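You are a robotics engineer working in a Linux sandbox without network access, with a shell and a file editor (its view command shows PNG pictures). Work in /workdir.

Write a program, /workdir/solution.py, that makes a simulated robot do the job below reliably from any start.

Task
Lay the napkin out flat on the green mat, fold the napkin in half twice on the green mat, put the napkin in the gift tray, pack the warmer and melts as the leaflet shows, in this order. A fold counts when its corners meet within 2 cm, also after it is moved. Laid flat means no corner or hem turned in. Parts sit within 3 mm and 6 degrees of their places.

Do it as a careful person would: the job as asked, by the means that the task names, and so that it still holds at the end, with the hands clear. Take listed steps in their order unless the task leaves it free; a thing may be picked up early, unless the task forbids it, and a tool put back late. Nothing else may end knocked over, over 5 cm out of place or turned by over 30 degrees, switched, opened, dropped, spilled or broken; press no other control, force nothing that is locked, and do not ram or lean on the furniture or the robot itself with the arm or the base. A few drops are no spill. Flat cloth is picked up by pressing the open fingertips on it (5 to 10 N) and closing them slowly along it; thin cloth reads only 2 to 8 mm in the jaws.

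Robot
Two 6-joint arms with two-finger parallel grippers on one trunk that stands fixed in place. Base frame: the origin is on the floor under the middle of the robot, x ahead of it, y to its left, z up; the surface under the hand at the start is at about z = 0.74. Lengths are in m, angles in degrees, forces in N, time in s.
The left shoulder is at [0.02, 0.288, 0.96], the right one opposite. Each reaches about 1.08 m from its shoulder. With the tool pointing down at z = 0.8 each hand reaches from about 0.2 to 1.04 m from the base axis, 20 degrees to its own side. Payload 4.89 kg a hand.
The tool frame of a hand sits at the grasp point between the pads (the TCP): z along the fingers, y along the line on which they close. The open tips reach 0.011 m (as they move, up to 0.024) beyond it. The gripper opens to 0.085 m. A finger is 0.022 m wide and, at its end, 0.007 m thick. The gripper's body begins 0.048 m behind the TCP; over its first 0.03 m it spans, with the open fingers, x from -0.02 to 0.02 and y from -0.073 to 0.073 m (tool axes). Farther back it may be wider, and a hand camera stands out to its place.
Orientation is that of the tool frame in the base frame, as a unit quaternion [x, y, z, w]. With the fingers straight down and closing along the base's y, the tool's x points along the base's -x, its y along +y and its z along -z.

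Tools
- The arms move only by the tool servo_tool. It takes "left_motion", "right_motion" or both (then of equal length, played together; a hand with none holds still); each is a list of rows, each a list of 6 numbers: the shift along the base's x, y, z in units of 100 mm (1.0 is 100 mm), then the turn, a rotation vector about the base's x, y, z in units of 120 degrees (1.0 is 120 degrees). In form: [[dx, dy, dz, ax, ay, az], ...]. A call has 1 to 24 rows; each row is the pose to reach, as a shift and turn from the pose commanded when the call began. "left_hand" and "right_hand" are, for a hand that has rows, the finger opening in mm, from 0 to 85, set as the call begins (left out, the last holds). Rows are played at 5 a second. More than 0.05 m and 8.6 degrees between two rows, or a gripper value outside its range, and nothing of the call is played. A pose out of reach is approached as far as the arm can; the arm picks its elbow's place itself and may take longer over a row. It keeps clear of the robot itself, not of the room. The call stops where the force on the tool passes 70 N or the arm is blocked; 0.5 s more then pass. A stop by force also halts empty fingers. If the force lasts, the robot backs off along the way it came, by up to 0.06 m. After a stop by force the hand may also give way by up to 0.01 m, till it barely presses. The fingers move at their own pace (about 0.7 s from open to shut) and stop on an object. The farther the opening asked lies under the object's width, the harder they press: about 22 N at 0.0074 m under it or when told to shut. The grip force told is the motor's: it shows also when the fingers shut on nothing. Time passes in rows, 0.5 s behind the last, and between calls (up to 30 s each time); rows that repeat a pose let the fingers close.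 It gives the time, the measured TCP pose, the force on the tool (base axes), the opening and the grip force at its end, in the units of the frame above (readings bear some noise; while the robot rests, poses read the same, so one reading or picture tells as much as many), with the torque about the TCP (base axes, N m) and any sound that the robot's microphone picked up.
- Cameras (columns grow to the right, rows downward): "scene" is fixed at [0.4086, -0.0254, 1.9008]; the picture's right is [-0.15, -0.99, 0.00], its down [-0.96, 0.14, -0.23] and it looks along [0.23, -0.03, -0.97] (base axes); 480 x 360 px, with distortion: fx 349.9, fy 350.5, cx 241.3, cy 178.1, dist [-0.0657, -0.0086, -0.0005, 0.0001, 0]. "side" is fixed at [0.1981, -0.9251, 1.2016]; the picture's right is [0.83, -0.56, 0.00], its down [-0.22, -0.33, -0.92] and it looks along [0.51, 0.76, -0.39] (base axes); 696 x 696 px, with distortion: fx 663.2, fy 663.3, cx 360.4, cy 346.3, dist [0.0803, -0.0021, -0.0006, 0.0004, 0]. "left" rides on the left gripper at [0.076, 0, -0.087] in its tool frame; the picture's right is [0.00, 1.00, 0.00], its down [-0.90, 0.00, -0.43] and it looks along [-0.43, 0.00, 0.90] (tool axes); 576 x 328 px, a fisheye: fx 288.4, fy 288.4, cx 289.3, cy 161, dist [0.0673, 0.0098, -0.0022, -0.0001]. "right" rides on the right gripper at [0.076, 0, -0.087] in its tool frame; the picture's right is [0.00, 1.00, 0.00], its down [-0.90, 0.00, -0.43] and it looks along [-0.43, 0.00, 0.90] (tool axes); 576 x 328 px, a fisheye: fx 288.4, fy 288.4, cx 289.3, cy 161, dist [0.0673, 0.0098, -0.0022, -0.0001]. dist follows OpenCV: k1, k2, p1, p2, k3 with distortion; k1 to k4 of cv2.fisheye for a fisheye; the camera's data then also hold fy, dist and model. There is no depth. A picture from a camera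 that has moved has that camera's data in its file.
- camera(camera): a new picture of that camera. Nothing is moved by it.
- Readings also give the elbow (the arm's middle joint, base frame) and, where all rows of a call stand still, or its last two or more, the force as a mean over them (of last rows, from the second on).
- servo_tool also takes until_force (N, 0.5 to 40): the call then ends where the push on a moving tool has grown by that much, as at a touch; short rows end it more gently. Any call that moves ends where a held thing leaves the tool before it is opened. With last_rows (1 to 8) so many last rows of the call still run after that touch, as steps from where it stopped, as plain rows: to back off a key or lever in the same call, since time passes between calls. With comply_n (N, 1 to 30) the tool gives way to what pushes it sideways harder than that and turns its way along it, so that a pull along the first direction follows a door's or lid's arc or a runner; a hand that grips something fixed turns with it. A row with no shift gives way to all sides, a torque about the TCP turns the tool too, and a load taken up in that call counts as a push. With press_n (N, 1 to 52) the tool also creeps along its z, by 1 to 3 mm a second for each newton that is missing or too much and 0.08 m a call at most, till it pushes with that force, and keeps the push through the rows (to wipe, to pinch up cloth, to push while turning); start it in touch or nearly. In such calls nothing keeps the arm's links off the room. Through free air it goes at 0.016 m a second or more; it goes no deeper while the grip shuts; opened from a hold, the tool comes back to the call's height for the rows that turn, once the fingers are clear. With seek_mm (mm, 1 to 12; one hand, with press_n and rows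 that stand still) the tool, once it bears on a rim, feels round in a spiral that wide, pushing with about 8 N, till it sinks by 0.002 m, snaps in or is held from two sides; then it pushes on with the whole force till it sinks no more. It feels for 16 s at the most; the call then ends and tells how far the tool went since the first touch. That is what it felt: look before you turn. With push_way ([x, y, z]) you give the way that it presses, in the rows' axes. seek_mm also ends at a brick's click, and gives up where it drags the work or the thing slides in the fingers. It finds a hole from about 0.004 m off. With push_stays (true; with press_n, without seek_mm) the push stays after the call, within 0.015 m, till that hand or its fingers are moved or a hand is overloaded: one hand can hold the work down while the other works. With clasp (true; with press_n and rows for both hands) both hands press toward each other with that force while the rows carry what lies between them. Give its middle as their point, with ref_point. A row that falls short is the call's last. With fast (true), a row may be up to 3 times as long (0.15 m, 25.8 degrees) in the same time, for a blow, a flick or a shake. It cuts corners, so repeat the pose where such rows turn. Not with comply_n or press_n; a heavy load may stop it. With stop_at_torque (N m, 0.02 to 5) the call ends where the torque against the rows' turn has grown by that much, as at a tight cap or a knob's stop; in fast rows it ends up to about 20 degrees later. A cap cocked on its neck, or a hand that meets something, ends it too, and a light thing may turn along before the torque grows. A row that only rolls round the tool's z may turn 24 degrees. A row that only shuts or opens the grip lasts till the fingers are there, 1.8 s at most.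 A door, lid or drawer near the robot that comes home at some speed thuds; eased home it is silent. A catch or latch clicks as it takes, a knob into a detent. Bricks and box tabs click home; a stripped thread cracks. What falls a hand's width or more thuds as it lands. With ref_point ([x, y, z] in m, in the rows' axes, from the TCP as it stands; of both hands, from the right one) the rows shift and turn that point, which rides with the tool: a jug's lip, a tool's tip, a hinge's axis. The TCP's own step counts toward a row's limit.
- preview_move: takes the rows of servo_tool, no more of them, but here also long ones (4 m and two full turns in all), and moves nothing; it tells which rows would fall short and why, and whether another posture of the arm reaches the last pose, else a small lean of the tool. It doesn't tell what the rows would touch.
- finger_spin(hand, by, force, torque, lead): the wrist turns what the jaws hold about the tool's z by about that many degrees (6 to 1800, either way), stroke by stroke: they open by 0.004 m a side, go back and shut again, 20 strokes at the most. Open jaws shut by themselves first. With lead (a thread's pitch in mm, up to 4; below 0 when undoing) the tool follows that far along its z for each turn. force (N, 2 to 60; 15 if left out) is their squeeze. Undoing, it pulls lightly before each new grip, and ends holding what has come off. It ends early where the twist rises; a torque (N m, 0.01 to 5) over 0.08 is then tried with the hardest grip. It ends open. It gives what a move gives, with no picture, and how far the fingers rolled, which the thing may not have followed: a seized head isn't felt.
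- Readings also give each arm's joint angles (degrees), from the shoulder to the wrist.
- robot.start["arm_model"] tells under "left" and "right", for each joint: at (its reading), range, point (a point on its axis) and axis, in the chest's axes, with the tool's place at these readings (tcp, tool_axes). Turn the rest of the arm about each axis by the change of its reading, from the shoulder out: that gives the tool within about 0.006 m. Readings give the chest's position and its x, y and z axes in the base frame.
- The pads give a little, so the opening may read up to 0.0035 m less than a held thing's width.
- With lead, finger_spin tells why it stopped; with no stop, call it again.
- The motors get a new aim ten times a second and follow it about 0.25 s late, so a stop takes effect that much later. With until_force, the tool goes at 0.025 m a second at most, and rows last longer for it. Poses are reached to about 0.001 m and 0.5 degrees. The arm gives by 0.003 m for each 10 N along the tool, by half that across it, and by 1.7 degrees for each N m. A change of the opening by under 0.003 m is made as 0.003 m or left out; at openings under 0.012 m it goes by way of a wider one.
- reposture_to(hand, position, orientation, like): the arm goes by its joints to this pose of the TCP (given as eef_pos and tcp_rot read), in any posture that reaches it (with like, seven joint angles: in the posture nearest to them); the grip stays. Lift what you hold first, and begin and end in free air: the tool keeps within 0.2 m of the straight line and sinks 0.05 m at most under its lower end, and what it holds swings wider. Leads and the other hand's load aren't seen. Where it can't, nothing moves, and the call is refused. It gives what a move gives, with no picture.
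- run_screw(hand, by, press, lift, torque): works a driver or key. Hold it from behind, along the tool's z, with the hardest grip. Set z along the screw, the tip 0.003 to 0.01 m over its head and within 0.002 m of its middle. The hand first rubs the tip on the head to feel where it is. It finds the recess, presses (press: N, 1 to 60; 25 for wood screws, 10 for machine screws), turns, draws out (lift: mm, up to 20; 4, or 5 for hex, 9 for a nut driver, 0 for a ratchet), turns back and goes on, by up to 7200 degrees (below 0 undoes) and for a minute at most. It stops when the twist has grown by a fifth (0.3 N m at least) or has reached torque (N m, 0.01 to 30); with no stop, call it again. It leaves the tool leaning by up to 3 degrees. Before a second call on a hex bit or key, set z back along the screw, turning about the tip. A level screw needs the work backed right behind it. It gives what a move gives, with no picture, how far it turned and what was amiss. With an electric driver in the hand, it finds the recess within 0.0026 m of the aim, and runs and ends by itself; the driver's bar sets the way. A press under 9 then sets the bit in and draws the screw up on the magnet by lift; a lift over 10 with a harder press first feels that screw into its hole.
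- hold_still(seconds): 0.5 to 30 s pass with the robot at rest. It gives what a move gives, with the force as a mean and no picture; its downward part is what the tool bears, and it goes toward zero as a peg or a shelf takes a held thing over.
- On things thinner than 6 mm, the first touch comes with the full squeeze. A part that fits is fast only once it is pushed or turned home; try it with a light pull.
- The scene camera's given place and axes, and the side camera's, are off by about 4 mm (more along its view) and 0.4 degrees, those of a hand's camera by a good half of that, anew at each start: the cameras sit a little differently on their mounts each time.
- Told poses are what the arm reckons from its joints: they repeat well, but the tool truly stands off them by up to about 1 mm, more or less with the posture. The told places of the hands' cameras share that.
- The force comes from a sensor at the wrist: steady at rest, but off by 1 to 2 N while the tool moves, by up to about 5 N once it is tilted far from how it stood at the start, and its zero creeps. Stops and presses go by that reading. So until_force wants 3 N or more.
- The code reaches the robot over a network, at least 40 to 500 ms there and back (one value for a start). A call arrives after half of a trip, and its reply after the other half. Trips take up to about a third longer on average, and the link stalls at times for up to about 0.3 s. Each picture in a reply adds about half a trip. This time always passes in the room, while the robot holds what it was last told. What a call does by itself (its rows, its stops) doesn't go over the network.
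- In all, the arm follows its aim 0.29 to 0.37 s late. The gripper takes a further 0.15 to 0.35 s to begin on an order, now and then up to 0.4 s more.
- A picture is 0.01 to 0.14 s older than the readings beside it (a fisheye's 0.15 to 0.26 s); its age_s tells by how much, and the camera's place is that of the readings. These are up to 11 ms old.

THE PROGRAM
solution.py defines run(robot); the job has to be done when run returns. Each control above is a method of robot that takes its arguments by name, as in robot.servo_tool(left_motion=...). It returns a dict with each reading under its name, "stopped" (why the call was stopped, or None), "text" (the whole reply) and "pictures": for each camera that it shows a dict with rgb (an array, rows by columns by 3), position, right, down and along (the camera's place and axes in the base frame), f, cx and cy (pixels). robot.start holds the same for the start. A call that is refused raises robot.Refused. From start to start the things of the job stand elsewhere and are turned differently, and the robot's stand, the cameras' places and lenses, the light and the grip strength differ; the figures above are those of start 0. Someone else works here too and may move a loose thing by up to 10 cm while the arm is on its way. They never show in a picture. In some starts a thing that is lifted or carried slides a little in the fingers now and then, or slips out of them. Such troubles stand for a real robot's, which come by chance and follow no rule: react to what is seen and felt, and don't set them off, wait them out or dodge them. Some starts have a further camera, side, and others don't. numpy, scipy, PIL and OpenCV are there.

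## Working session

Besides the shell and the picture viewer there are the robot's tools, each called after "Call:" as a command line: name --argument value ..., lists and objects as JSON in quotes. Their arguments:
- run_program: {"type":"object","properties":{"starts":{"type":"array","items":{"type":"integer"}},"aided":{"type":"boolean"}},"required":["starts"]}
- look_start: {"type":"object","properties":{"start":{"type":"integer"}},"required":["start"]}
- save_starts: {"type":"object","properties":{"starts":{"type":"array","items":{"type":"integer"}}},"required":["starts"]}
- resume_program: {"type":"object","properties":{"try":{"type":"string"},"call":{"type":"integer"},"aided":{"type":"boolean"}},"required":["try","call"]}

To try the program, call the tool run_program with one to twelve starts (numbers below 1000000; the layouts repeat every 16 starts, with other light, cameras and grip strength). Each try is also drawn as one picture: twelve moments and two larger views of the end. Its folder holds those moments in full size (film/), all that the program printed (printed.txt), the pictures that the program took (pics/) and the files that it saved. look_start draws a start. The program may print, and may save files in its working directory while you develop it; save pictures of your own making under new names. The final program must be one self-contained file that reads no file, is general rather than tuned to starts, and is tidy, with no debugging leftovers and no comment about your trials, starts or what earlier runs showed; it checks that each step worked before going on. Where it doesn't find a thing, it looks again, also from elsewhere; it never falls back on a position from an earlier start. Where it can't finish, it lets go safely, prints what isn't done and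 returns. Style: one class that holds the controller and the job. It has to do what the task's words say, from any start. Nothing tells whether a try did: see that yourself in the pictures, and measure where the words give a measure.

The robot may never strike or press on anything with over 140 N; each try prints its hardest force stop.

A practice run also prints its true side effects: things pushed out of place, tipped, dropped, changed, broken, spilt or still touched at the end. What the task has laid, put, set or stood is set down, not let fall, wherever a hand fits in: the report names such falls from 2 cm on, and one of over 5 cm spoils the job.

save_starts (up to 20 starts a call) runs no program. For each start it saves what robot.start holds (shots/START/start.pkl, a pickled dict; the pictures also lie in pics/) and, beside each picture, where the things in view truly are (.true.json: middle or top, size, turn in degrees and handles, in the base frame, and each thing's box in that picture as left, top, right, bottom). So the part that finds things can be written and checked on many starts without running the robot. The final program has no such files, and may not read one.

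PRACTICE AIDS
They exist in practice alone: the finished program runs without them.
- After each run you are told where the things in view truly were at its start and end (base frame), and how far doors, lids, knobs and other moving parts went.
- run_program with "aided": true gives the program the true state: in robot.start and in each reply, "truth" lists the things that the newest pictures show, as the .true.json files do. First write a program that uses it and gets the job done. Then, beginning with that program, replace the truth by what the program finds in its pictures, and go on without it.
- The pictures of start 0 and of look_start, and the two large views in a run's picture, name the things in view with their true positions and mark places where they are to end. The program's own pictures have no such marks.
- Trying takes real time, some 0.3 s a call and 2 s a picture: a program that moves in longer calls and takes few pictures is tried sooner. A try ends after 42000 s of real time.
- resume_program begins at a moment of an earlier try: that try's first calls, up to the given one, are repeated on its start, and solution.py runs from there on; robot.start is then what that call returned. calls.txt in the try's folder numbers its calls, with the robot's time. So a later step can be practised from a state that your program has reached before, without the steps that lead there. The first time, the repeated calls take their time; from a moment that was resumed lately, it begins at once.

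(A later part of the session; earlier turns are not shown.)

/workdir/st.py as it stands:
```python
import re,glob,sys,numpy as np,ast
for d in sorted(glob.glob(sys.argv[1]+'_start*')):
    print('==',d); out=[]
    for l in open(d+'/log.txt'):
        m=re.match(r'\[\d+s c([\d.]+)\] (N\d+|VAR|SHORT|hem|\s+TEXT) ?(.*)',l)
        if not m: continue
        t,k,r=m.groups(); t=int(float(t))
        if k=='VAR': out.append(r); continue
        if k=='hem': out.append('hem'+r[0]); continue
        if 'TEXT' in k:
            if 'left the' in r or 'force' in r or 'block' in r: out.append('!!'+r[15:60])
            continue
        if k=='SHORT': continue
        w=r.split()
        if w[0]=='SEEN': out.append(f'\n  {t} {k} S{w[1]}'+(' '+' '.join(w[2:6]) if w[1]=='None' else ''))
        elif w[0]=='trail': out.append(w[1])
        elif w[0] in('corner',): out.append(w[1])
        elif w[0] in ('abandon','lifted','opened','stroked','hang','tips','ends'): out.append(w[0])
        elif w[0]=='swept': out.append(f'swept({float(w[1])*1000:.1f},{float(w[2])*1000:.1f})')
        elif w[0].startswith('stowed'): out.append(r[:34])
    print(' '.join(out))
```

Call:
run_program --starts '[64,65,66,67,68,69,70,71,72,73,74,75]' --aided true

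```text
start 64: the program ran to its end; ended at 490 s after 285 calls; force stops 0; side effects: gift napkin is still touched; picture: runs/037_start64/film.png
truly, at the start (base frame, m): napkin middle [0.656, 0.025, 0.761], its own corners [[0.571, 0.098, 0.744], [0.616, -0.027, 0.741], [0.626, 0.018, 0.798], [0.782, -0.001, 0.741]], 22% lying open; green mat top [0.698, 0.098, 0.74], turned -90.0 degrees; gift tray top [0.585, -0.257, 0.758], turned -90.0 degrees; beeswax tealight middle [0.576, -0.491, 0.764], turned 82.0 degrees; melt warmer middle [0.647, -0.421, 0.781], turned 72.0 degrees; warmer dish middle [0.765, -0.538, 0.762], turned 105.0 degrees; pink wax melt middle [0.69, -0.522, 0.762], turned -168.0 degrees; green wax melt middle [0.548, -0.424, 0.762], turned -122.0 degrees; orange wax melt middle [0.72, -0.461, 0.762], turned 161.0 degrees; purple wax melt middle [0.635, -0.543, 0.762], turned 88.0 degrees; red wax melt middle [0.494, -0.531, 0.762], turned -80.0 degrees; gift tray middle [0.632, -0.257, 0.765], turned -90.0 degrees; gift board middle [0.636, -0.372, 0.746], turned -90.0 degrees; gift leaflet middle [0.97, -0.304, 0.873], turned -92.0 degrees
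truly, at the end (base frame, m): napkin middle [0.58, 0.007, 0.749], its own corners [[0.509, 0.096, 0.748], [0.499, 0.065, 0.75], [0.51, 0.079, 0.741], [0.502, 0.07, 0.741]], 20% lying open; green mat top [0.698, 0.098, 0.74], turned -90.0 degrees; gift tray top [0.585, -0.257, 0.758], turned -90.0 degrees; beeswax tealight middle [0.576, -0.491, 0.764], turned 82.0 degrees; melt warmer middle [0.647, -0.421, 0.781], turned 72.0 degrees; warmer dish middle [0.765, -0.538, 0.762], turned 105.0 degrees; pink wax melt middle [0.69, -0.522, 0.762], turned -168.0 degrees; green wax melt middle [0.548, -0.424, 0.762], turned -122.0 degrees; orange wax melt middle [0.72, -0.461, 0.762], turned 161.0 degrees; purple wax melt middle [0.635, -0.543, 0.762], turned 88.0 degrees; red wax melt middle [0.494, -0.531, 0.762], turned -80.0 degrees; gift tray middle [0.632, -0.257, 0.765], turned -90.0 degrees; gift board middle [0.636, -0.372, 0.746], turned -90.0 degrees; gift leaflet middle [0.97, -0.304, 0.873], turned -92.0 degrees
cap

start 65: the program ran to its end; ended at 654 s after 372 calls; force stops 0; side effects: none; picture: runs/037_start65/film.png
truly, at the start (base frame, m): napkin middle [0.806, 0.08, 0.762], its own corners [[0.712, 0.128, 0.741], [0.775, 0.023, 0.741], [0.767, 0.045, 0.778], [0.95, 0.137, 0.741]], 23% lying open; green mat top [0.798, 0.148, 0.74], turned -90.0 degrees; gift tray top [0.685, -0.207, 0.758], turned -90.0 degrees; beeswax tealight middle [0.639, -0.377, 0.764], turned -90.0 degrees; melt warmer middle [0.819, -0.397, 0.781], turned -90.0 degrees; warmer dish middle [0.833, -0.477, 0.762], turned -19.0 degrees; pink wax melt middle [0.881, -0.359, 0.762], turned -54.0 degrees; green wax melt middle [0.729, -0.372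, 0.762], turned -90.0 degrees; orange wax melt middle [0.659, -0.512, 0.762], turned -90.0 degrees; purple wax melt middle [0.691, -0.423, 0.762], turned -18.0 degrees; red wax melt middle [0.569, -0.381, 0.762], turned 104.0 degrees; gift board middle [0.736, -0.322, 0.746], turned -90.0 degrees; gift tray middle [0.732, -0.207, 0.765], turned -90.0 degrees
truly, at the end (base frame, m): napkin middle [0.682, -0.206, 0.763], its own corners [[0.605, -0.123, 0.759], [0.611, -0.138, 0.772], [0.615, -0.124, 0.775], [0.598, -0.138, 0.761]], 25% lying open; green mat top [0.798, 0.148, 0.74], turned -90.0 degrees; gift tray top [0.684, -0.207, 0.758], turned -90.0 degrees; beeswax tealight middle [0.836, -0.152, 0.77], turned -89.0 degrees; melt warmer middle [0.836, -0.151, 0.794], turned -89.0 degrees; warmer dish middle [0.836, -0.15, 0.826], turned -18.0 degrees; pink wax melt middle [0.812, -0.228, 0.775], turned 21.0 degrees; green wax melt middle [0.811, -0.28, 0.775], turned -90.0 degrees; orange wax melt middle [0.862, -0.228, 0.775], turned -80.0 degrees; purple wax melt middle [0.862, -0.28, 0.775], turned -18.0 degrees; red wax melt middle [0.837, -0.15, 0.836], turned 104.0 degrees; gift board middle [0.736, -0.322, 0.746], turned -90.0 degrees; gift tray middle [0.732, -0.207, 0.765], turned -90.0 degrees; gift leaflet middle [1.047, -0.3, 0.873], turned -86.0 degrees
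The gift tray is packed.

start 66: the program ran to its end; ended at 620 s after 380 calls; force stops 0; side effects: none; picture: runs/037_start66/film.png
truly, at the start (base frame, m): napkin middle [0.761, 0.14, 0.761], its own corners [[0.679, 0.171, 0.745], [0.72, 0.074, 0.741], [0.725, 0.112, 0.758], [0.794, 0.217, 0.764]], 20% lying open; green mat top [0.748, 0.148, 0.74], turned -90.0 degrees; gift tray top [0.635, -0.207, 0.758], turned -90.0 degrees; beeswax tealight middle [0.589, -0.36, 0.764], turned 40.0 degrees; melt warmer middle [0.769, -0.397, 0.781], turned -90.0 degrees; warmer dish middle [0.769, -0.497, 0.762], turned -90.0 degrees; pink wax melt middle [0.615, -0.508, 0.762], turned -89.0 degrees; green wax melt middle [0.832, -0.412, 0.762], turned 6.0 degrees; orange wax melt middle [0.605, -0.455, 0.762], turned 112.0 degrees; purple wax melt middle [0.646, -0.381, 0.762], turned -4.0 degrees; red wax melt middle [0.568, -0.589, 0.755], turned -4.0 degrees; gift board middle [0.686, -0.322, 0.746], turned -90.0 degrees; gift tray middle [0.682, -0.207, 0.765], turned -90.0 degrees; gift leaflet middle [1.059, -0.28, 0.873], turned -90.0 degrees
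truly, at the end (base frame, m): napkin middle [0.638, -0.2, 0.765], its own corners [[0.562, -0.132, 0.771], [0.571, -0.11, 0.776], [0.56, -0.128, 0.759], [0.568, -0.123, 0.759]], 23% lying open; green mat top [0.748, 0.148, 0.74], turned -90.0 degrees; gift tray top [0.635, -0.207, 0.758], turned -90.0 degrees; beeswax tealight middle [0.786, -0.152, 0.77], turned 110.0 degrees; melt warmer middle [0.787, -0.151, 0.794], turned -90.0 degrees; warmer dish middle [0.787, -0.15, 0.826], turned -89.0 degrees; pink wax melt middle [0.762, -0.227, 0.775], turned -64.0 degrees; green wax melt middle [0.761, -0.279, 0.775], turned 7.0 degrees; orange wax melt middle [0.813, -0.227, 0.775], turned 112.0 degrees; purple wax melt middle [0.813, -0.279, 0.775], turned -4.0 degrees; red wax melt middle [0.787, -0.15, 0.836], turned -50.0 degrees; gift board middle [0.686, -0.322, 0.746], turned -90.0 degrees; gift tray middle [0.682, -0.207, 0.765], turned -90.0 degrees
The gift tray is packed.

start 67: the program ran to its end; ended at 510 s after 266 calls; force stops 0; side effects: gift napkin is still touched; picture: runs/037_start67/film.png
truly, at the start (base frame, m): napkin middle [0.622, 0.118, 0.765], its own corners [[0.561, 0.192, 0.753], [0.587, 0.094, 0.741], [0.559, 0.118, 0.771], [0.707, 0.107, 0.779]], 17% lying open; green mat top [0.648, 0.098, 0.74], turned -90.0 degrees; gift tray top [0.535, -0.257, 0.758], turned -90.0 degrees; beeswax tealight middle [0.502, -0.446, 0.764], turned -140.0 degrees; melt warmer middle [0.709, -0.466, 0.781], turned 17.0 degrees; warmer dish middle [0.624, -0.527, 0.762], turned -170.0 degrees; pink wax melt middle [0.557, -0.549, 0.762], turned -90.0 degrees; green wax melt middle [0.639, -0.448, 0.762], turned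 -47.0 degrees; orange wax melt middle [0.536, -0.502, 0.762], turned 97.0 degrees; purple wax melt middle [0.575, -0.406, 0.762], turned 141.0 degrees; red wax melt middle [0.449, -0.53, 0.762], turned -136.0 degrees; gift board middle [0.586, -0.372, 0.746], turned -90.0 degrees; gift tray middle [0.582, -0.257, 0.765], turned -90.0 degrees
truly, at the end (base frame, m): napkin middle [0.717, 0.123, 0.76], its own corners [[0.744, 0.336, 0.851], [0.604, 0.116, 0.754], [0.694, -0.081, 0.741], [0.666, 0.066, 0.74]], 36% lying open; green mat top [0.648, 0.098, 0.74], turned -90.0 degrees; gift tray top [0.535, -0.257, 0.758], turned -90.0 degrees; beeswax tealight middle [0.502, -0.446, 0.764], turned -140.0 degrees; melt warmer middle [0.709, -0.466, 0.781], turned 17.0 degrees; warmer dish middle [0.624, -0.527, 0.762], turned -170.0 degrees; pink wax melt middle [0.557, -0.549, 0.762], turned -90.0 degrees; green wax melt middle [0.639, -0.448, 0.762], turned -47.0 degrees; orange wax melt middle [0.536, -0.502, 0.762], turned 97.0 degrees; purple wax melt middle [0.575, -0.406, 0.762], turned 141.0 degrees; red wax melt middle [0.449, -0.53, 0.762], turned -136.0 degrees; gift board middle [0.586, -0.372, 0.746], turned -90.0 degrees; gift tray middle [0.582, -0.257, 0.765], turned -90.0 degrees; wick pin middle [0.829, 0.742, 0.825], turned -90.0 degrees
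cap

start 68: the program ran to its end; ended at 486 s after 227 calls; force stops 0; side effects: none; picture: runs/037_start68/film.png
truly, at the start (base frame, m): napkin middle [0.788, 0.305, 0.762], its own corners [[0.717, 0.354, 0.748], [0.738, 0.261, 0.741], [0.724, 0.298, 0.748], [0.841, 0.342, 0.781]], 18% lying open; green mat top [0.748, 0.298, 0.74], turned -90.0 degrees; gift tray top [0.635, -0.057, 0.758], turned -90.0 degrees; beeswax tealight middle [0.588, -0.227, 0.764], turned -90.0 degrees; melt warmer middle [0.811, -0.226, 0.781], turned -159.0 degrees; warmer dish middle [0.769, -0.347, 0.762], turned -90.0 degrees; pink wax melt middle [0.679, -0.362, 0.762], turned -90.0 degrees; green wax melt middle [0.737, -0.232, 0.762], turned 13.0 degrees; orange wax melt middle [0.651, -0.298, 0.762], turned 160.0 degrees; purple wax melt middle [0.702, -0.305, 0.762], turned -172.0 degrees; red wax melt middle [0.532, -0.409, 0.762], turned 41.0 degrees; gift board middle [0.686, -0.172, 0.746], turned -90.0 degrees; gift tray middle [0.682, -0.057, 0.765], turned -90.0 degrees
truly, at the end (base frame, m): napkin middle [0.679, 0.32, 0.742], its own corners [[0.528, 0.493, 0.75], [0.843, 0.472, 0.745], [0.833, 0.142, 0.746], [0.547, 0.196, 0.741]], 91% lying open; green mat top [0.748, 0.298, 0.74], turned -90.0 degrees; gift tray top [0.635, -0.057, 0.758], turned -90.0 degrees; beeswax tealight middle [0.589, -0.227, 0.764], turned -90.0 degrees; melt warmer middle [0.811, -0.226, 0.781], turned -159.0 degrees; warmer dish middle [0.769, -0.347, 0.762], turned -90.0 degrees; pink wax melt middle [0.679, -0.362, 0.762], turned -90.0 degrees; green wax melt middle [0.737, -0.232, 0.762], turned 12.0 degrees; orange wax melt middle [0.651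, -0.298, 0.762], turned 159.0 degrees; purple wax melt middle [0.702, -0.305, 0.762], turned -173.0 degrees; red wax melt middle [0.532, -0.409, 0.762], turned 41.0 degrees; gift tray middle [0.682, -0.057, 0.765], turned -90.0 degrees; gift board middle [0.686, -0.172, 0.746], turned -90.0 degrees
cap

start 69: the program ran to its end; ended at 816 s after 395 calls; force stops 0; side effects: none; picture: runs/037_start69/film.png
truly, at the start (base frame, m): napkin middle [0.742, 0.257, 0.763], its own corners [[0.656, 0.305, 0.742], [0.71, 0.211, 0.741], [0.683, 0.242, 0.76], [0.885, 0.238, 0.741]], 21% lying open; green mat top [0.798, 0.248, 0.74], turned -90.0 degrees; gift tray top [0.685, -0.107, 0.758], turned -90.0 degrees; beeswax tealight middle [0.638, -0.277, 0.764], turned -90.0 degrees; melt warmer middle [0.804, -0.285, 0.781], turned 76.0 degrees; warmer dish middle [0.87, -0.397, 0.762], turned -110.0 degrees; pink wax melt middle [0.728, -0.265, 0.762], turned -11.0 degrees; green wax melt middle [0.657, -0.376, 0.762], turned -68.0 degrees; orange wax melt middle [0.888, -0.315, 0.762], turned -149.0 degrees; purple wax melt middle [0.716, -0.315, 0.762], turned -23.0 degrees; red wax melt middle [0.624, -0.474, 0.756], turned 122.0 degrees; gift board middle [0.736, -0.222, 0.746], turned -90.0 degrees; gift tray middle [0.732, -0.107, 0.765], turned -90.0 degrees
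truly, at the end (base frame, m): napkin middle [0.686, -0.11, 0.763], its own corners [[0.605, -0.039, 0.761], [0.613, -0.042, 0.779], [0.616, -0.039, 0.78], [0.615, -0.017, 0.759]], 24% lying open; green mat top [0.798, 0.248, 0.74], turned -90.0 degrees; gift tray top [0.685, -0.107, 0.758], turned -90.0 degrees; beeswax tealight middle [0.836, -0.052, 0.77], turned -90.0 degrees; melt warmer middle [0.836, -0.051, 0.794], turned 77.0 degrees; warmer dish middle [0.837, -0.05, 0.826], turned -111.0 degrees; pink wax melt middle [0.812, -0.127, 0.775], turned 14.0 degrees; green wax melt middle [0.811, -0.179, 0.775], turned -68.0 degrees; orange wax melt middle [0.862, -0.128, 0.775], turned -136.0 degrees; purple wax melt middle [0.862, -0.18, 0.775], turned -64.0 degrees; red wax melt middle [0.837, -0.05, 0.836], turned 115.0 degrees; gift board middle [0.736, -0.222, 0.746], turned -90.0 degrees; gift tray middle [0.732, -0.107, 0.765], turned -90.0 degrees
The gift tray is packed.

start 70: the program ran to its end; ended at 605 s after 398 calls; force stops 0; side effects: none; picture: runs/037_start70/film.png
truly, at the start (base frame, m): napkin middle [0.755, 0.252, 0.764], its own corners [[0.656, 0.276, 0.741], [0.73, 0.193, 0.741], [0.729, 0.228, 0.793], [0.885, 0.302, 0.742]], 22% lying open; green mat top [0.748, 0.298, 0.74], turned -90.0 degrees; gift tray top [0.635, -0.057, 0.758], turned -90.0 degrees; beeswax tealight middle [0.588, -0.227, 0.764], turned -90.0 degrees; melt warmer middle [0.787, -0.236, 0.781], turned 34.0 degrees; warmer dish middle [0.8, -0.36, 0.762], turned -44.0 degrees; pink wax melt middle [0.679, -0.362, 0.762], turned -90.0 degrees; green wax melt middle [0.679, -0.222, 0.762], turned -90.0 degrees; orange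 wax melt middle [0.605, -0.279, 0.762], turned 71.0 degrees; purple wax melt middle [0.679, -0.292, 0.762], turned -90.0 degrees; red wax melt middle [0.654, -0.439, 0.755], turned 4.0 degrees; gift board middle [0.686, -0.172, 0.746], turned -90.0 degrees; gift tray middle [0.682, -0.057, 0.765], turned -90.0 degrees
truly, at the end (base frame, m): napkin middle [0.632, -0.051, 0.765], its own corners [[0.552, 0.022, 0.759], [0.553, 0.003, 0.776], [0.559, 0.035, 0.763], [0.549, 0.007, 0.759]], 22% lying open; green mat top [0.748, 0.298, 0.74], turned -90.0 degrees; gift tray top [0.635, -0.057, 0.758], turned -90.0 degrees; beeswax tealight middle [0.786, -0.001, 0.77], turned -70.0 degrees; melt warmer middle [0.787, -0.001, 0.794], turned 34.0 degrees; warmer dish middle [0.787, 0.0, 0.826], turned -44.0 degrees; pink wax melt middle [0.761, -0.076, 0.775], turned -65.0 degrees; green wax melt middle [0.761, -0.128, 0.775], turned -90.0 degrees; orange wax melt middle [0.813, -0.077, 0.775], turned 81.0 degrees; purple wax melt middle [0.812, -0.128, 0.775], turned -92.0 degrees; red wax melt middle [0.787, 0.002, 0.836], turned 50.0 degrees; gift board middle [0.686, -0.172, 0.746], turned -90.0 degrees; gift tray middle [0.682, -0.057, 0.765], turned -90.0 degrees
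The gift tray is packed.

start 71: the program ran to its end; ended at 643 s after 384 calls; force stops 0; side effects: none; picture: runs/037_start71/film.png
truly, at the start (base frame, m): napkin middle [0.651, 0.195, 0.762], its own corners [[0.554, 0.209, 0.753], [0.63, 0.126, 0.741], [0.599, 0.166, 0.77], [0.681, 0.287, 0.742]], 19% lying open; green mat top [0.698, 0.148, 0.74], turned -90.0 degrees; gift tray top [0.585, -0.207, 0.758], turned -90.0 degrees; beeswax tealight middle [0.539, -0.363, 0.764], turned -86.0 degrees; melt warmer middle [0.755, -0.407, 0.781], turned -123.0 degrees; warmer dish middle [0.719, -0.497, 0.762], turned -90.0 degrees; pink wax melt middle [0.655, -0.426, 0.762], turned -83.0 degrees; green wax melt middle [0.598, -0.374, 0.762], turned 23.0 degrees; orange wax melt middle [0.559, -0.512, 0.762], turned -90.0 degrees; purple wax melt middle [0.592, -0.44, 0.762], turned -55.0 degrees; red wax melt middle [0.482, -0.431, 0.762], turned 47.0 degrees; gift board middle [0.636, -0.322, 0.746], turned -90.0 degrees; gift tray middle [0.632, -0.207, 0.765], turned -90.0 degrees; gift leaflet middle [0.928, -0.345, 0.873], turned -91.0 degrees
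truly, at the end (base frame, m): napkin middle [0.58, -0.198, 0.765], its own corners [[0.499, -0.134, 0.76], [0.493, -0.137, 0.759], [0.495, -0.121, 0.764], [0.504, -0.149, 0.78]], 23% lying open; green mat top [0.698, 0.148, 0.74], turned -90.0 degrees; gift tray top [0.578, -0.209, 0.758], turned -90.0 degrees; beeswax tealight middle [0.731, -0.154, 0.77], turned -25.0 degrees; melt warmer middle [0.731, -0.154, 0.794], turned -119.0 degrees; warmer dish middle [0.731, -0.153, 0.826], turned -90.0 degrees; pink wax melt middle [0.706, -0.229, 0.775], turned -58.0 degrees; green wax melt middle [0.705, -0.281, 0.775], turned 23.0 degrees; orange wax melt middle [0.756, -0.229, 0.775], turned -80.0 degrees; purple wax melt middle [0.757, -0.281, 0.775], turned -56.0 degrees; red wax melt middle [0.73, -0.151, 0.836], turned 46.0 degrees; gift board middle [0.636, -0.322, 0.746], turned -90.0 degrees; gift tray middle [0.626, -0.209, 0.765], turned -90.0 degrees; gift leaflet middle [0.928, -0.345, 0.873], turned -91.0 degrees
The gift tray is packed.

start 72: the program ran to its end; ended at 630 s after 382 calls; force stops 0; side effects: none; picture: runs/037_start72/film.png
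truly, at the start (base frame, m): napkin middle [0.666, 0.094, 0.764], its own corners [[0.575, 0.089, 0.742], [0.624, -0.003, 0.741], [0.619, 0.026, 0.744], [0.714, 0.221, 0.754]], 21% lying open; green mat top [0.648, 0.148, 0.74], turned -90.0 degrees; gift tray top [0.535, -0.207, 0.758], turned -90.0 degrees; beeswax tealight middle [0.488, -0.377, 0.764], turned -90.0 degrees; melt warmer middle [0.691, -0.377, 0.781], turned -73.0 degrees; warmer dish middle [0.72, -0.478, 0.762], turned 21.0 degrees; pink wax melt middle [0.574, -0.464, 0.762], turned 95.0 degrees; green wax melt middle [0.602, -0.396, 0.762], turned -163.0 degrees; orange wax melt middle [0.509, -0.512, 0.762], turned -90.0 degrees; purple wax melt middle [0.521, -0.449, 0.762], turned 180.0 degrees; red wax melt middle [0.423, -0.405, 0.762], turned 90.0 degrees; gift tray middle [0.582, -0.207, 0.765], turned -90.0 degrees; gift board middle [0.586, -0.322, 0.746], turned -90.0 degrees; gift leaflet middle [0.929, -0.262, 0.873], turned -107.0 degrees
truly, at the end (base frame, m): napkin middle [0.537, -0.211, 0.762], its own corners [[0.464, -0.125, 0.759], [0.461, -0.126, 0.759], [0.462, -0.125, 0.763], [0.465, -0.15, 0.775]], 25% lying open; green mat top [0.648, 0.148, 0.74], turned -90.0 degrees; gift tray top [0.535, -0.207, 0.758], turned -90.0 degrees; beeswax tealight middle [0.686, -0.152, 0.77], turned -90.0 degrees; melt warmer middle [0.686, -0.151, 0.794], turned -73.0 degrees; warmer dish middle [0.686, -0.15, 0.826], turned 21.0 degrees; pink wax melt middle [0.662, -0.227, 0.775], turned 120.0 degrees; green wax melt middle [0.662, -0.28, 0.775], turned -163.0 degrees; orange wax melt middle [0.712, -0.227, 0.775], turned -75.0 degrees; purple wax melt middle [0.712, -0.279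, 0.775], turned 180.0 degrees; red wax melt middle [0.686, -0.15, 0.836], turned 90.0 degrees; gift board middle [0.586, -0.322, 0.746], turned -90.0 degrees; gift tray middle [0.582, -0.207, 0.765], turned -90.0 degrees
The gift tray is packed.

start 73: the program ran to its end; ended at 635 s after 368 calls; force stops 0; side effects: none; picture: runs/037_start73/film.png
truly, at the start (base frame, m): napkin middle [0.748, 0.209, 0.764], its own corners [[0.652, 0.206, 0.741], [0.734, 0.134, 0.741], [0.696, 0.156, 0.769], [0.799, 0.336, 0.741]], 19% lying open; green mat top [0.798, 0.248, 0.74], turned -90.0 degrees; gift tray top [0.685, -0.107, 0.758], turned -90.0 degrees; beeswax tealight middle [0.638, -0.277, 0.764], turned -90.0 degrees; melt warmer middle [0.846, -0.275, 0.781], turned -178.0 degrees; warmer dish middle [0.794, -0.404, 0.762], turned 107.0 degrees; pink wax melt middle [0.723, -0.251, 0.762], turned 107.0 degrees; green wax melt middle [0.884, -0.372, 0.762], turned 4.0 degrees; orange wax melt middle [0.764, -0.299, 0.762], turned -89.0 degrees; purple wax melt middle [0.678, -0.355, 0.762], turned -94.0 degrees; red wax melt middle [0.589, -0.447, 0.762], turned 141.0 degrees; gift board middle [0.736, -0.222, 0.746], turned -90.0 degrees; gift tray middle [0.732, -0.107, 0.765], turned -90.0 degrees
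truly, at the end (base frame, m): napkin middle [0.685, -0.1, 0.763], its own corners [[0.603, -0.016, 0.759], [0.602, -0.032, 0.759], [0.624, -0.003, 0.765], [0.61, -0.031, 0.771]], 25% lying open; green mat top [0.798, 0.248, 0.74], turned -90.0 degrees; gift tray top [0.685, -0.107, 0.758], turned -90.0 degrees; beeswax tealight middle [0.837, -0.052, 0.77], turned -83.0 degrees; melt warmer middle [0.836, -0.051, 0.794], turned -160.0 degrees; warmer dish middle [0.836, -0.05, 0.826], turned 104.0 degrees; pink wax melt middle [0.812, -0.127, 0.775], turned -147.0 degrees; green wax melt middle [0.811, -0.179, 0.775], turned 4.0 degrees; orange wax melt middle [0.863, -0.128, 0.775], turned -74.0 degrees; purple wax melt middle [0.862, -0.18, 0.775], turned -94.0 degrees; red wax melt middle [0.837, -0.05, 0.836], turned 141.0 degrees; gift board middle [0.736, -0.222, 0.746], turned -90.0 degrees; gift tray middle [0.732, -0.107, 0.765], turned -90.0 degrees
The gift tray is packed.

start 74: the program ran to its end; ended at 652 s after 432 calls; force stops 0; side effects: none; picture: runs/037_start74/film.png
truly, at the start (base frame, m): napkin middle [0.718, 0.178, 0.764], its own corners [[0.618, 0.175, 0.749], [0.705, 0.099, 0.741], [0.67, 0.14, 0.78], [0.78, 0.305, 0.749]], 20% lying open; green mat top [0.748, 0.148, 0.74], turned -90.0 degrees; gift tray top [0.635, -0.207, 0.758], turned -90.0 degrees; beeswax tealight middle [0.623, -0.403, 0.764], turned -13.0 degrees; melt warmer middle [0.813, -0.376, 0.781], turned -101.0 degrees; warmer dish middle [0.769, -0.497, 0.762], turned -90.0 degrees; pink wax melt middle [0.693, -0.463, 0.762], turned 22.0 degrees; green wax melt middle [0.709, -0.41, 0.762], turned 2.0 degrees; orange wax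 melt middle [0.609, -0.512, 0.762], turned -90.0 degrees; purple wax melt middle [0.838, -0.478, 0.762], turned 45.0 degrees; red wax melt middle [0.539, -0.519, 0.762], turned 88.0 degrees; gift tray middle [0.682, -0.207, 0.765], turned -90.0 degrees; gift board middle [0.686, -0.322, 0.746], turned -90.0 degrees
truly, at the end (base frame, m): napkin middle [0.637, -0.202, 0.765], its own corners [[0.567, -0.123, 0.76], [0.574, -0.114, 0.772], [0.567, -0.127, 0.775], [0.567, -0.122, 0.759]], 22% lying open; green mat top [0.748, 0.148, 0.74], turned -90.0 degrees; gift tray top [0.634, -0.207, 0.758], turned -90.0 degrees; beeswax tealight middle [0.786, -0.152, 0.77], turned -14.0 degrees; melt warmer middle [0.786, -0.151, 0.794], turned -101.0 degrees; warmer dish middle [0.786, -0.15, 0.826], turned -91.0 degrees; pink wax melt middle [0.762, -0.226, 0.775], turned 48.0 degrees; green wax melt middle [0.761, -0.278, 0.775], turned 2.0 degrees; orange wax melt middle [0.812, -0.226, 0.775], turned -79.0 degrees; purple wax melt middle [0.812, -0.279, 0.775], turned 45.0 degrees; red wax melt middle [0.786, -0.149, 0.836], turned 87.0 degrees; gift board middle [0.686, -0.322, 0.746], turned -90.0 degrees; gift tray middle [0.682, -0.207, 0.765], turned -90.0 degrees
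The gift tray is packed.

start 75: the program ran to its end; ended at 633 s after 397 calls; force stops 0; side effects: none; picture: runs/037_start75/film.png
truly, at the start (base frame, m): napkin middle [0.716, 0.134, 0.76], its own corners [[0.609, 0.141, 0.744], [0.667, 0.072, 0.741], [0.692, 0.065, 0.757], [0.815, 0.228, 0.757]], 25% lying open; green mat top [0.748, 0.148, 0.74], turned -90.0 degrees; gift tray top [0.635, -0.207, 0.758], turned -90.0 degrees; beeswax tealight middle [0.635, -0.355, 0.764], turned -84.0 degrees; melt warmer middle [0.769, -0.397, 0.781], turned -90.0 degrees; warmer dish middle [0.75, -0.494, 0.762], turned 36.0 degrees; pink wax melt middle [0.679, -0.512, 0.762], turned -90.0 degrees; green wax melt middle [0.834, -0.436, 0.762], turned -124.0 degrees; orange wax melt middle [0.598, -0.448, 0.762], turned -60.0 degrees; purple wax melt middle [0.676, -0.42, 0.762], turned 25.0 degrees; red wax melt middle [0.53, -0.396, 0.762], turned -110.0 degrees; gift tray middle [0.682, -0.207, 0.765], turned -90.0 degrees; gift board middle [0.686, -0.322, 0.746], turned -90.0 degrees; gift leaflet middle [1.086, -0.244, 0.873], turned -99.0 degrees
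truly, at the end (base frame, m): napkin middle [0.633, -0.194, 0.766], its own corners [[0.551, -0.13, 0.763], [0.564, -0.104, 0.772], [0.562, -0.125, 0.776], [0.558, -0.124, 0.759]], 21% lying open; green mat top [0.748, 0.148, 0.74], turned -90.0 degrees; gift tray top [0.635, -0.207, 0.758], turned -90.0 degrees; beeswax tealight middle [0.786, -0.153, 0.77], turned -4.0 degrees; melt warmer middle [0.787, -0.151, 0.794], turned -89.0 degrees; warmer dish middle [0.786, -0.151, 0.826], turned 36.0 degrees; pink wax melt middle [0.762, -0.228, 0.775], turned -65.0 degrees; green wax melt middle [0.761, -0.28, 0.775], turned -125.0 degrees; orange wax melt middle [0.812, -0.228, 0.775], turned -51.0 degrees; purple wax melt middle [0.813, -0.28, 0.775], turned 25.0 degrees; red wax melt middle [0.786, -0.15, 0.836], turned -112.0 degrees; gift board middle [0.686, -0.322, 0.746], turned -90.0 degrees; gift tray middle [0.682, -0.207, 0.765], turned -90.0 degrees
The gift tray is packed.
```

```bash
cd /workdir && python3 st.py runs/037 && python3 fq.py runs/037
```

```text
== runs/037_start64
0.033 0.056 
  47 N1 SNone 5.3 2.9 6.2 6.6 L=0.327 L=0.438 d=0.303 hang 
  162 N8 SNone 5.6 1.7 2.8 5.6 L=0.444 d=0.296 hang 
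  244 N13 SNone 5.6 5.6 5.6 4.8 L=0.435 d=0.273 hang 
  346 N18 SNone 0.3 0.7 1.4 0.3 hem0 hang 
  376 N20 S0 tips hang 
  408 N23 S1 ends abandon 
  417 N26 S1 ends abandon 
  427 N29 S1 ends swept(3.6,2.8) lifted ends ends opened stroked 
  459 N37 S2 ends swept(5.9,3.6)
== runs/037_start65
0.044 0.056 
  53 N1 SNone 0.8 6.0 2.2 2.2 L=0.324 L=0.426 d=0.299 hang 
  191 N8 S0 tips hang 
  222 N11 S1 ends swept(2.3,2.3) lifted ends ends opened stroked 
  258 N19 S2 ends swept(10.4,3.2) stowed [190. 187.] 0.099  TRUE ope !!11 (right hand): the force on the tool change !!11 (right hand): the force on the tool change !!12 (right hand): the force on the tool change !!12 (right hand): the force on the tool change !!12 (right hand): the force on the tool change !!12 (right hand): the force on the tool change
== runs/037_start66
0.033 0.076 
  48 N1 SNone 3.3 7.4 4.3 6.0 L=0.375 L=0.424 d=0.304 hang 
  170 N8 S0 tips hang 
  198 N11 S1 ends swept(2.9,2.1) lifted ends ends opened stroked 
  230 N19 S2 ends swept(4.4,9.6) stowed [169. 182.] 0.105  TRUE ope !!12 (right hand): the force on the tool change !!12 (right hand): the force on the tool change !!11 (right hand): the force on the tool change !!9 (right hand): the force on the tool changed !!12 (right hand): the force on the tool change !!12 (right hand): the force on the tool change !!12 (right hand): the force on the tool change !!12 (right hand): the force on the tool change !!11 (right hand): the force on the tool change
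== runs/037_start67
0.044 0.076 
  46 N1 SNone 3.1 2.0 1.3 2.6 L=0.358 L=0.399 L=0.409 d=0.270 hang 
  195 N10 SNone 0.7 0.3 0.3 0.5 hem0 hang 
  224 N12 SNone 0.6 0.4 0.2 0.5 hem0 hang 
  257 N14 SNone 0.6 0.4 0.3 0.5 hem1 abandon 
  295 N16 SNone 0.6 0.3 0.2 0.4 hem3 abandon 
  333 N18 SNone 0.5 0.2 0.2 0.2 L=0.398 !!10 (left hand): the held thing left the tool; abandon 
  403 N23 SNone 5.6 5.6 2.8 4.8 L=0.281 L=0.441 d=0.272 !!4 (right hand): the held thing left the tool; abandon
== runs/037_start68
0.033 0.056 
  53 N1 SNone 4.6 1.4 5.9 3.9 L=0.342 L=0.404 d=0.300 hang 
  193 N8 SNone 1.0 0.1 0.5 0.8 hem1 !!12 (left hand): the held thing left the tool; abandon !!17 (right hand): the arm was blocked; the com 
  230 N10 SNone 2.1 2.9 4.8 4.3 L=0.414 d=0.271 hang 
  329 N15 SNone 0.7 1.1 0.3 0.6 hem1 !!11 (right hand): the held thing left the tool abandon 
  365 N17 SNone 4.6 8.9 5.6 5.6 L=0.414 d=0.265 hang 
  480 N22 SNone 0.5 0.7 0.4 0.3 hem0
== runs/037_start69
0.044 0.056 
  62 N1 SNone 3.3 5.2 1.7 1.6 L=0.381 abandon 
  131 N6 SNone 1.6 2.2 2.5 5.6 L=0.414 d=0.292 hang 
  235 N11 S0 tips hang 
  268 N14 S1 ends swept(2.7,3.2) lifted ends ends opened stroked 
  318 N22 S2 ends swept(4.0,7.2) stowed [161. 175.] 0.098  TRUE ope !!12 (right hand): the force on the tool change !!11 (right hand): the force on the tool change !!11 (right hand): the force on the tool change !!11 (right hand): the force on the tool change !!11 (right hand): the force on the tool change !!12 (right hand): the force on the tool change !!12 (right hand): the force on the tool change !!11 (right hand): the force on the tool change !!12 (right hand): the force on the tool change
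== runs/037_start70
0.033 0.076 
  47 N1 SNone 2.0 6.0 1.7 2.5 L=0.338 L=0.435 d=0.297 hang 
  160 N8 S0 tips hang 
  187 N11 S1 ends swept(2.3,3.2) lifted ends ends opened stroked 
  219 N19 S2 ends swept(6.7,8.7) stowed [176. 163.] 0.098  TRUE ope !!12 (right hand): the force on the tool change !!12 (right hand): the force on the tool change !!11 (right hand): the force on the tool change !!9 (right hand): the force on the tool changed !!12 (right hand): the force on the tool change !!12 (right hand): the force on the tool change !!11 (right hand): the force on the tool change !!11 (right hand): the force on the tool change !!11 (right hand): the force on the tool change
== runs/037_start71
0.044 0.076 
  48 N1 SNone 3.9 2.0 0.8 4.1 L=0.404 d=0.270 hang 
  134 N6 SNone 1.2 0.4 0.6 1.9 hem1 hang 
  190 N8 S0 tips hang 
  219 N11 S1 ends swept(2.4,3.2) lifted ends ends opened stroked 
  253 N19 S2 ends swept(7.7,9.9) stowed [182. 168.] 0.107  TRUE ope !!8 (right hand): the force on the tool changed !!9 (right hand): the force on the tool changed !!12 (right hand): the force on the tool change !!12 (right hand): the force on the tool change !!12 (right hand): the force on the tool change !!12 (right hand): the force on the tool change
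== runs/037_start72
0.033 0.056 
  50 N1 SNone 1.7 1.0 1.4 2.2 L=0.410 d=0.254 hang 
  144 N6 SNone 0.8 0.4 0.1 0.4 hem1 hang 
  198 N8 S0 tips hang 
  222 N11 S1 ends swept(2.7,8.7) lifted ends ends opened stroked 
  258 N19 S2 ends swept(9.1,8.4) stowed [169. 178.] 0.096  TRUE ope !!11 (right hand): the force on the tool change !!11 (right hand): the force on the tool change !!12 (right hand): the force on the tool change !!11 (right hand): the force on the tool change !!12 (right hand): the force on the tool change !!12 (right hand): the force on the tool change !!11 (right hand): the force on the tool change
== runs/037_start73
0.044 0.056 
  50 N1 SNone 6.1 16.3 2.6 3.2 L=0.352 L=0.411 d=0.297 hang 
  176 N8 S0 tips hang 
  206 N11 S1 ends swept(2.7,3.6) lifted ends ends opened stroked 
  242 N19 S2 ends swept(8.8,7.1) stowed [181. 180.] 0.107  TRUE ope !!12 (right hand): the force on the tool change !!11 (right hand): the force on the tool change !!11 (right hand): the force on the tool change !!11 (right hand): the force on the tool change !!11 (right hand): the force on the tool change !!11 (right hand): the force on the tool change !!12 (right hand): the force on the tool change
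== runs/037_start74
0.033 0.076 
  46 N1 SNone 7.6 3.9 2.5 2.6 L=0.412 d=0.280 hang 
  122 N6 SNone 1.1 0.6 0.4 0.2 hem2 abandon 
  162 N8 SNone 0.9 0.4 0.2 0.6 hem1 hang 
  190 N10 SNone 0.2 0.3 0.5 1.3 hem0 hang 
  234 N12 SNone 0.1 0.4 0.6 1.0 hem3 hang 
  268 N14 S0 tips hang 
  293 N17 S1 ends swept(3.3,2.6) lifted ends ends opened stroked 
  322 N25 S2 ends swept(11.6,7.9) stowed [172. 186.] 0.107  TRUE ope !!11 (right hand): the force on the tool change !!11 (right hand): the force on the tool change !!12 (right hand): the force on the tool change !!11 (right hand): the force on the tool change !!11 (right hand): the force on the tool change !!11 (right hand): the force on the tool change
== runs/037_start75
0.044 0.076 
  50 N1 SNone 5.4 2.5 2.7 1.8 L=0.393 L=0.408 d=0.294 hang 
  173 N8 S0 tips hang 
  204 N11 S1 ends swept(2.4,2.4) lifted ends ends opened stroked 
  236 N19 S2 ends swept(9.6,9.2) stowed [157. 181.] 0.106  TRUE ope !!12 (right hand): the force on the tool change !!12 (right hand): the force on the tool change !!6 (right hand): the held thing left the tool; !!11 (right hand): the force on the tool change !!12 (right hand): the force on the tool change !!12 (right hand): the force on the tool change !!11 (right hand): the force on the tool change !!11 (right hand): the force on the tool change !!12 (right hand): the force on the tool change
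== start64  0.033 0.056
  flat 0.96 (120,-154,1)(116,179,1)(-211,185,4)(-209,-144,10) [333, 327, 329, 329]
  f1 (148,44,1)(141,51,1)(-188,51,7)(-186,42,1) 9 11
  f1 (148,44,1)(141,51,1)(-188,51,7)(-186,42,1) 9 11
  f1 (148,44,1)(141,51,1)(-188,51,7)(-186,42,1) 9 11
   sw 0.0036 0.0028 (-156,24,21)(-152,30,15)
  f2 (158,30,1)(152,37,1)(176,26,9)(146,39,10) 33/33
   swep 33/33    swun 33/33 == start65  0.044 0.056
  flat 0.97 (111,-165,7)(125,159,1)(-208,177,8)(-219,-151,9) [324, 333, 328, 330]
  f1 (148,37,1)(140,50,4)(-192,49,7)(-186,49,1) 15 8
   sw 0.0023 0.0023 (-167,36,9)(-161,38,3)
  f2 (147,40,1)(140,51,2)(151,41,21)(138,43,12) 24/15
   swep 24/16    swun 25/18    land 27/22    unpl 26/22    stow 26/22 (-193,-274,19)(-199,-289,21)(-182,-275,35)(-186,-289,32)
== start66  0.033 0.076
  flat 0.98 (124,-145,3)(127,185,1)(-209,189,1)(-208,-145,7) [330, 336, 334, 332]
  f1 (143,46,1)(142,53,1)(-194,53,3)(-191,48,1) 7 6
   sw 0.0029 0.0021 (-157,39,6)(-157,35,1)
  f2 (131,46,1)(126,56,2)(144,47,14)(133,41,8) 23/20
   swep 25/21    swun 24/24    land 28/24    unpl 27/24    stow 27/24 (-177,-268,19)(-185,-273,19)(-174,-255,36)(-183,-277,31)
== start67  0.044 0.076
== start68  0.033 0.056
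== start69  0.044 0.056
  flat 0.96 (118,-137,5)(120,192,2)(-194,191,1)(-213,-138,1) [329, 314, 329, 331]
  f1 (134,16,1)(133,23,3)(-193,12,7)(-200,10,5) 7 7
   sw 0.0027 0.0032 (-177,4,15)(-183,1,9)
  f2 (131,17,1)(129,24,1)(128,25,16)(130,21,16) 17/9
   swep 19/8    swun 21/9    land 32/25    unpl 32/25    stow 32/25 (-179,-267,19)(-189,-289,21)(-181,-292,39)(-178,-289,40)
== start70  0.033 0.076
  flat 0.97 (124,-162,1)(125,169,1)(-207,182,5)(-209,-149,4) [331, 332, 331, 333]
  f1 (150,14,2)(138,21,1)(-193,23,4)(-187,21,1) 13 7
   sw 0.0023 0.0032 (-159,7,23)(-165,12,1)
  f2 (139,26,1)(127,31,2)(149,21,3)(128,21,17) 25/24
   swep 29/26    swun 34/30    land 35/33    unpl 35/33    stow 35/33 (-196,-274,19)(-199,-290,19)(-189,-261,23)(-195,-293,36)
== start71  0.044 0.076
  flat 0.97 (154,-160,1)(179,163,1)(-151,195,4)(-177,-136,1) [323, 331, 332, 331]
  f1 (143,41,7)(139,52,6)(-194,54,4)(-189,51,1) 11 6
   sw 0.0024 0.0032 (-174,48,14)(-169,40,1)
  f2 (135,40,3)(131,51,1)(148,46,4)(118,36,22) 36/32
   swep 35/30    swun 34/31    land 31/28    unpl 33/28    stow 33/28 (-194,-281,20)(-201,-284,19)(-199,-269,24)(-190,-296,40)
== start72  0.033 0.056
  flat 0.97 (161,-151,16)(157,174,3)(-178,162,1)(-164,-170,6) [325, 335, 332, 325]
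  f1 (139,42,1)(141,49,7)(-194,52,3)(-195,45,1) 9 7
   sw 0.0027 0.0087 (-154,39,40)(-158,31,11)
  f2 (150,39,1)(152,46,1)(155,42,5)(136,31,18) 28/22
   swep 28/22    swun 30/26    land 29/24    unpl 30/25    stow 30/25 (-182,-273,19)(-185,-274,19)(-184,-273,23)(-181,-298,35)
== start73  0.044 0.056
  flat 0.97 (129,-154,10)(125,171,1)(-204,178,13)(-201,-154,2) [325, 329, 332, 330]
  f1 (147,15,1)(137,21,1)(-195,22,10)(-189,19,2) 11 10
   sw 0.0027 0.0036 (-172,2,9)(-171,6,1)
  f2 (132,14,1)(122,20,1)(152,6,5)(134,14,13) 33/33
   swep 33/33    swun 35/34    land 35/34    unpl 38/37    stow 38/37 (-194,-268,19)(-195,-284,19)(-173,-254,25)(-187,-282,31)
== start74  0.033 0.076
  flat 0.97 (129,-132,3)(118,203,1)(-208,192,14)(-205,-138,5) [335, 326, 330, 334]
  f1 (139,51,1)(139,53,1)(-189,49,18)(-193,48,3) 2 15
   sw 0.0033 0.0026 (-170,37,18)(-164,44,0)
  f2 (145,40,1)(145,41,2)(164,28,5)(156,23,17) 26/23
   swep 26/24    swun 19/15    land 17/12    unpl 17/16    stow 17/16 (-183,-270,19)(-183,-271,20)(-176,-262,32)(-183,-276,35)
== start75  0.044 0.076
  flat 0.97 (114,-131,28)(120,187,3)(-212,179,1)(-206,-154,9) [318, 332, 333, 320]
  f1 (113,5,1)(140,52,13)(-194,51,3)(-191,48,1) 55 4
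   sw 0.0024 0.0024 (-181,24,12)(-158,31,9)
  f2 (108,12,1)(135,48,2)(161,36,11)(147,31,11) 59/58
   swep 59/59    swun 58/56    land 30/28    unpl 30/29    stow 30/29 (-184,-270,19)(-191,-276,23)(-178,-250,32)(-180,-271,36)
```

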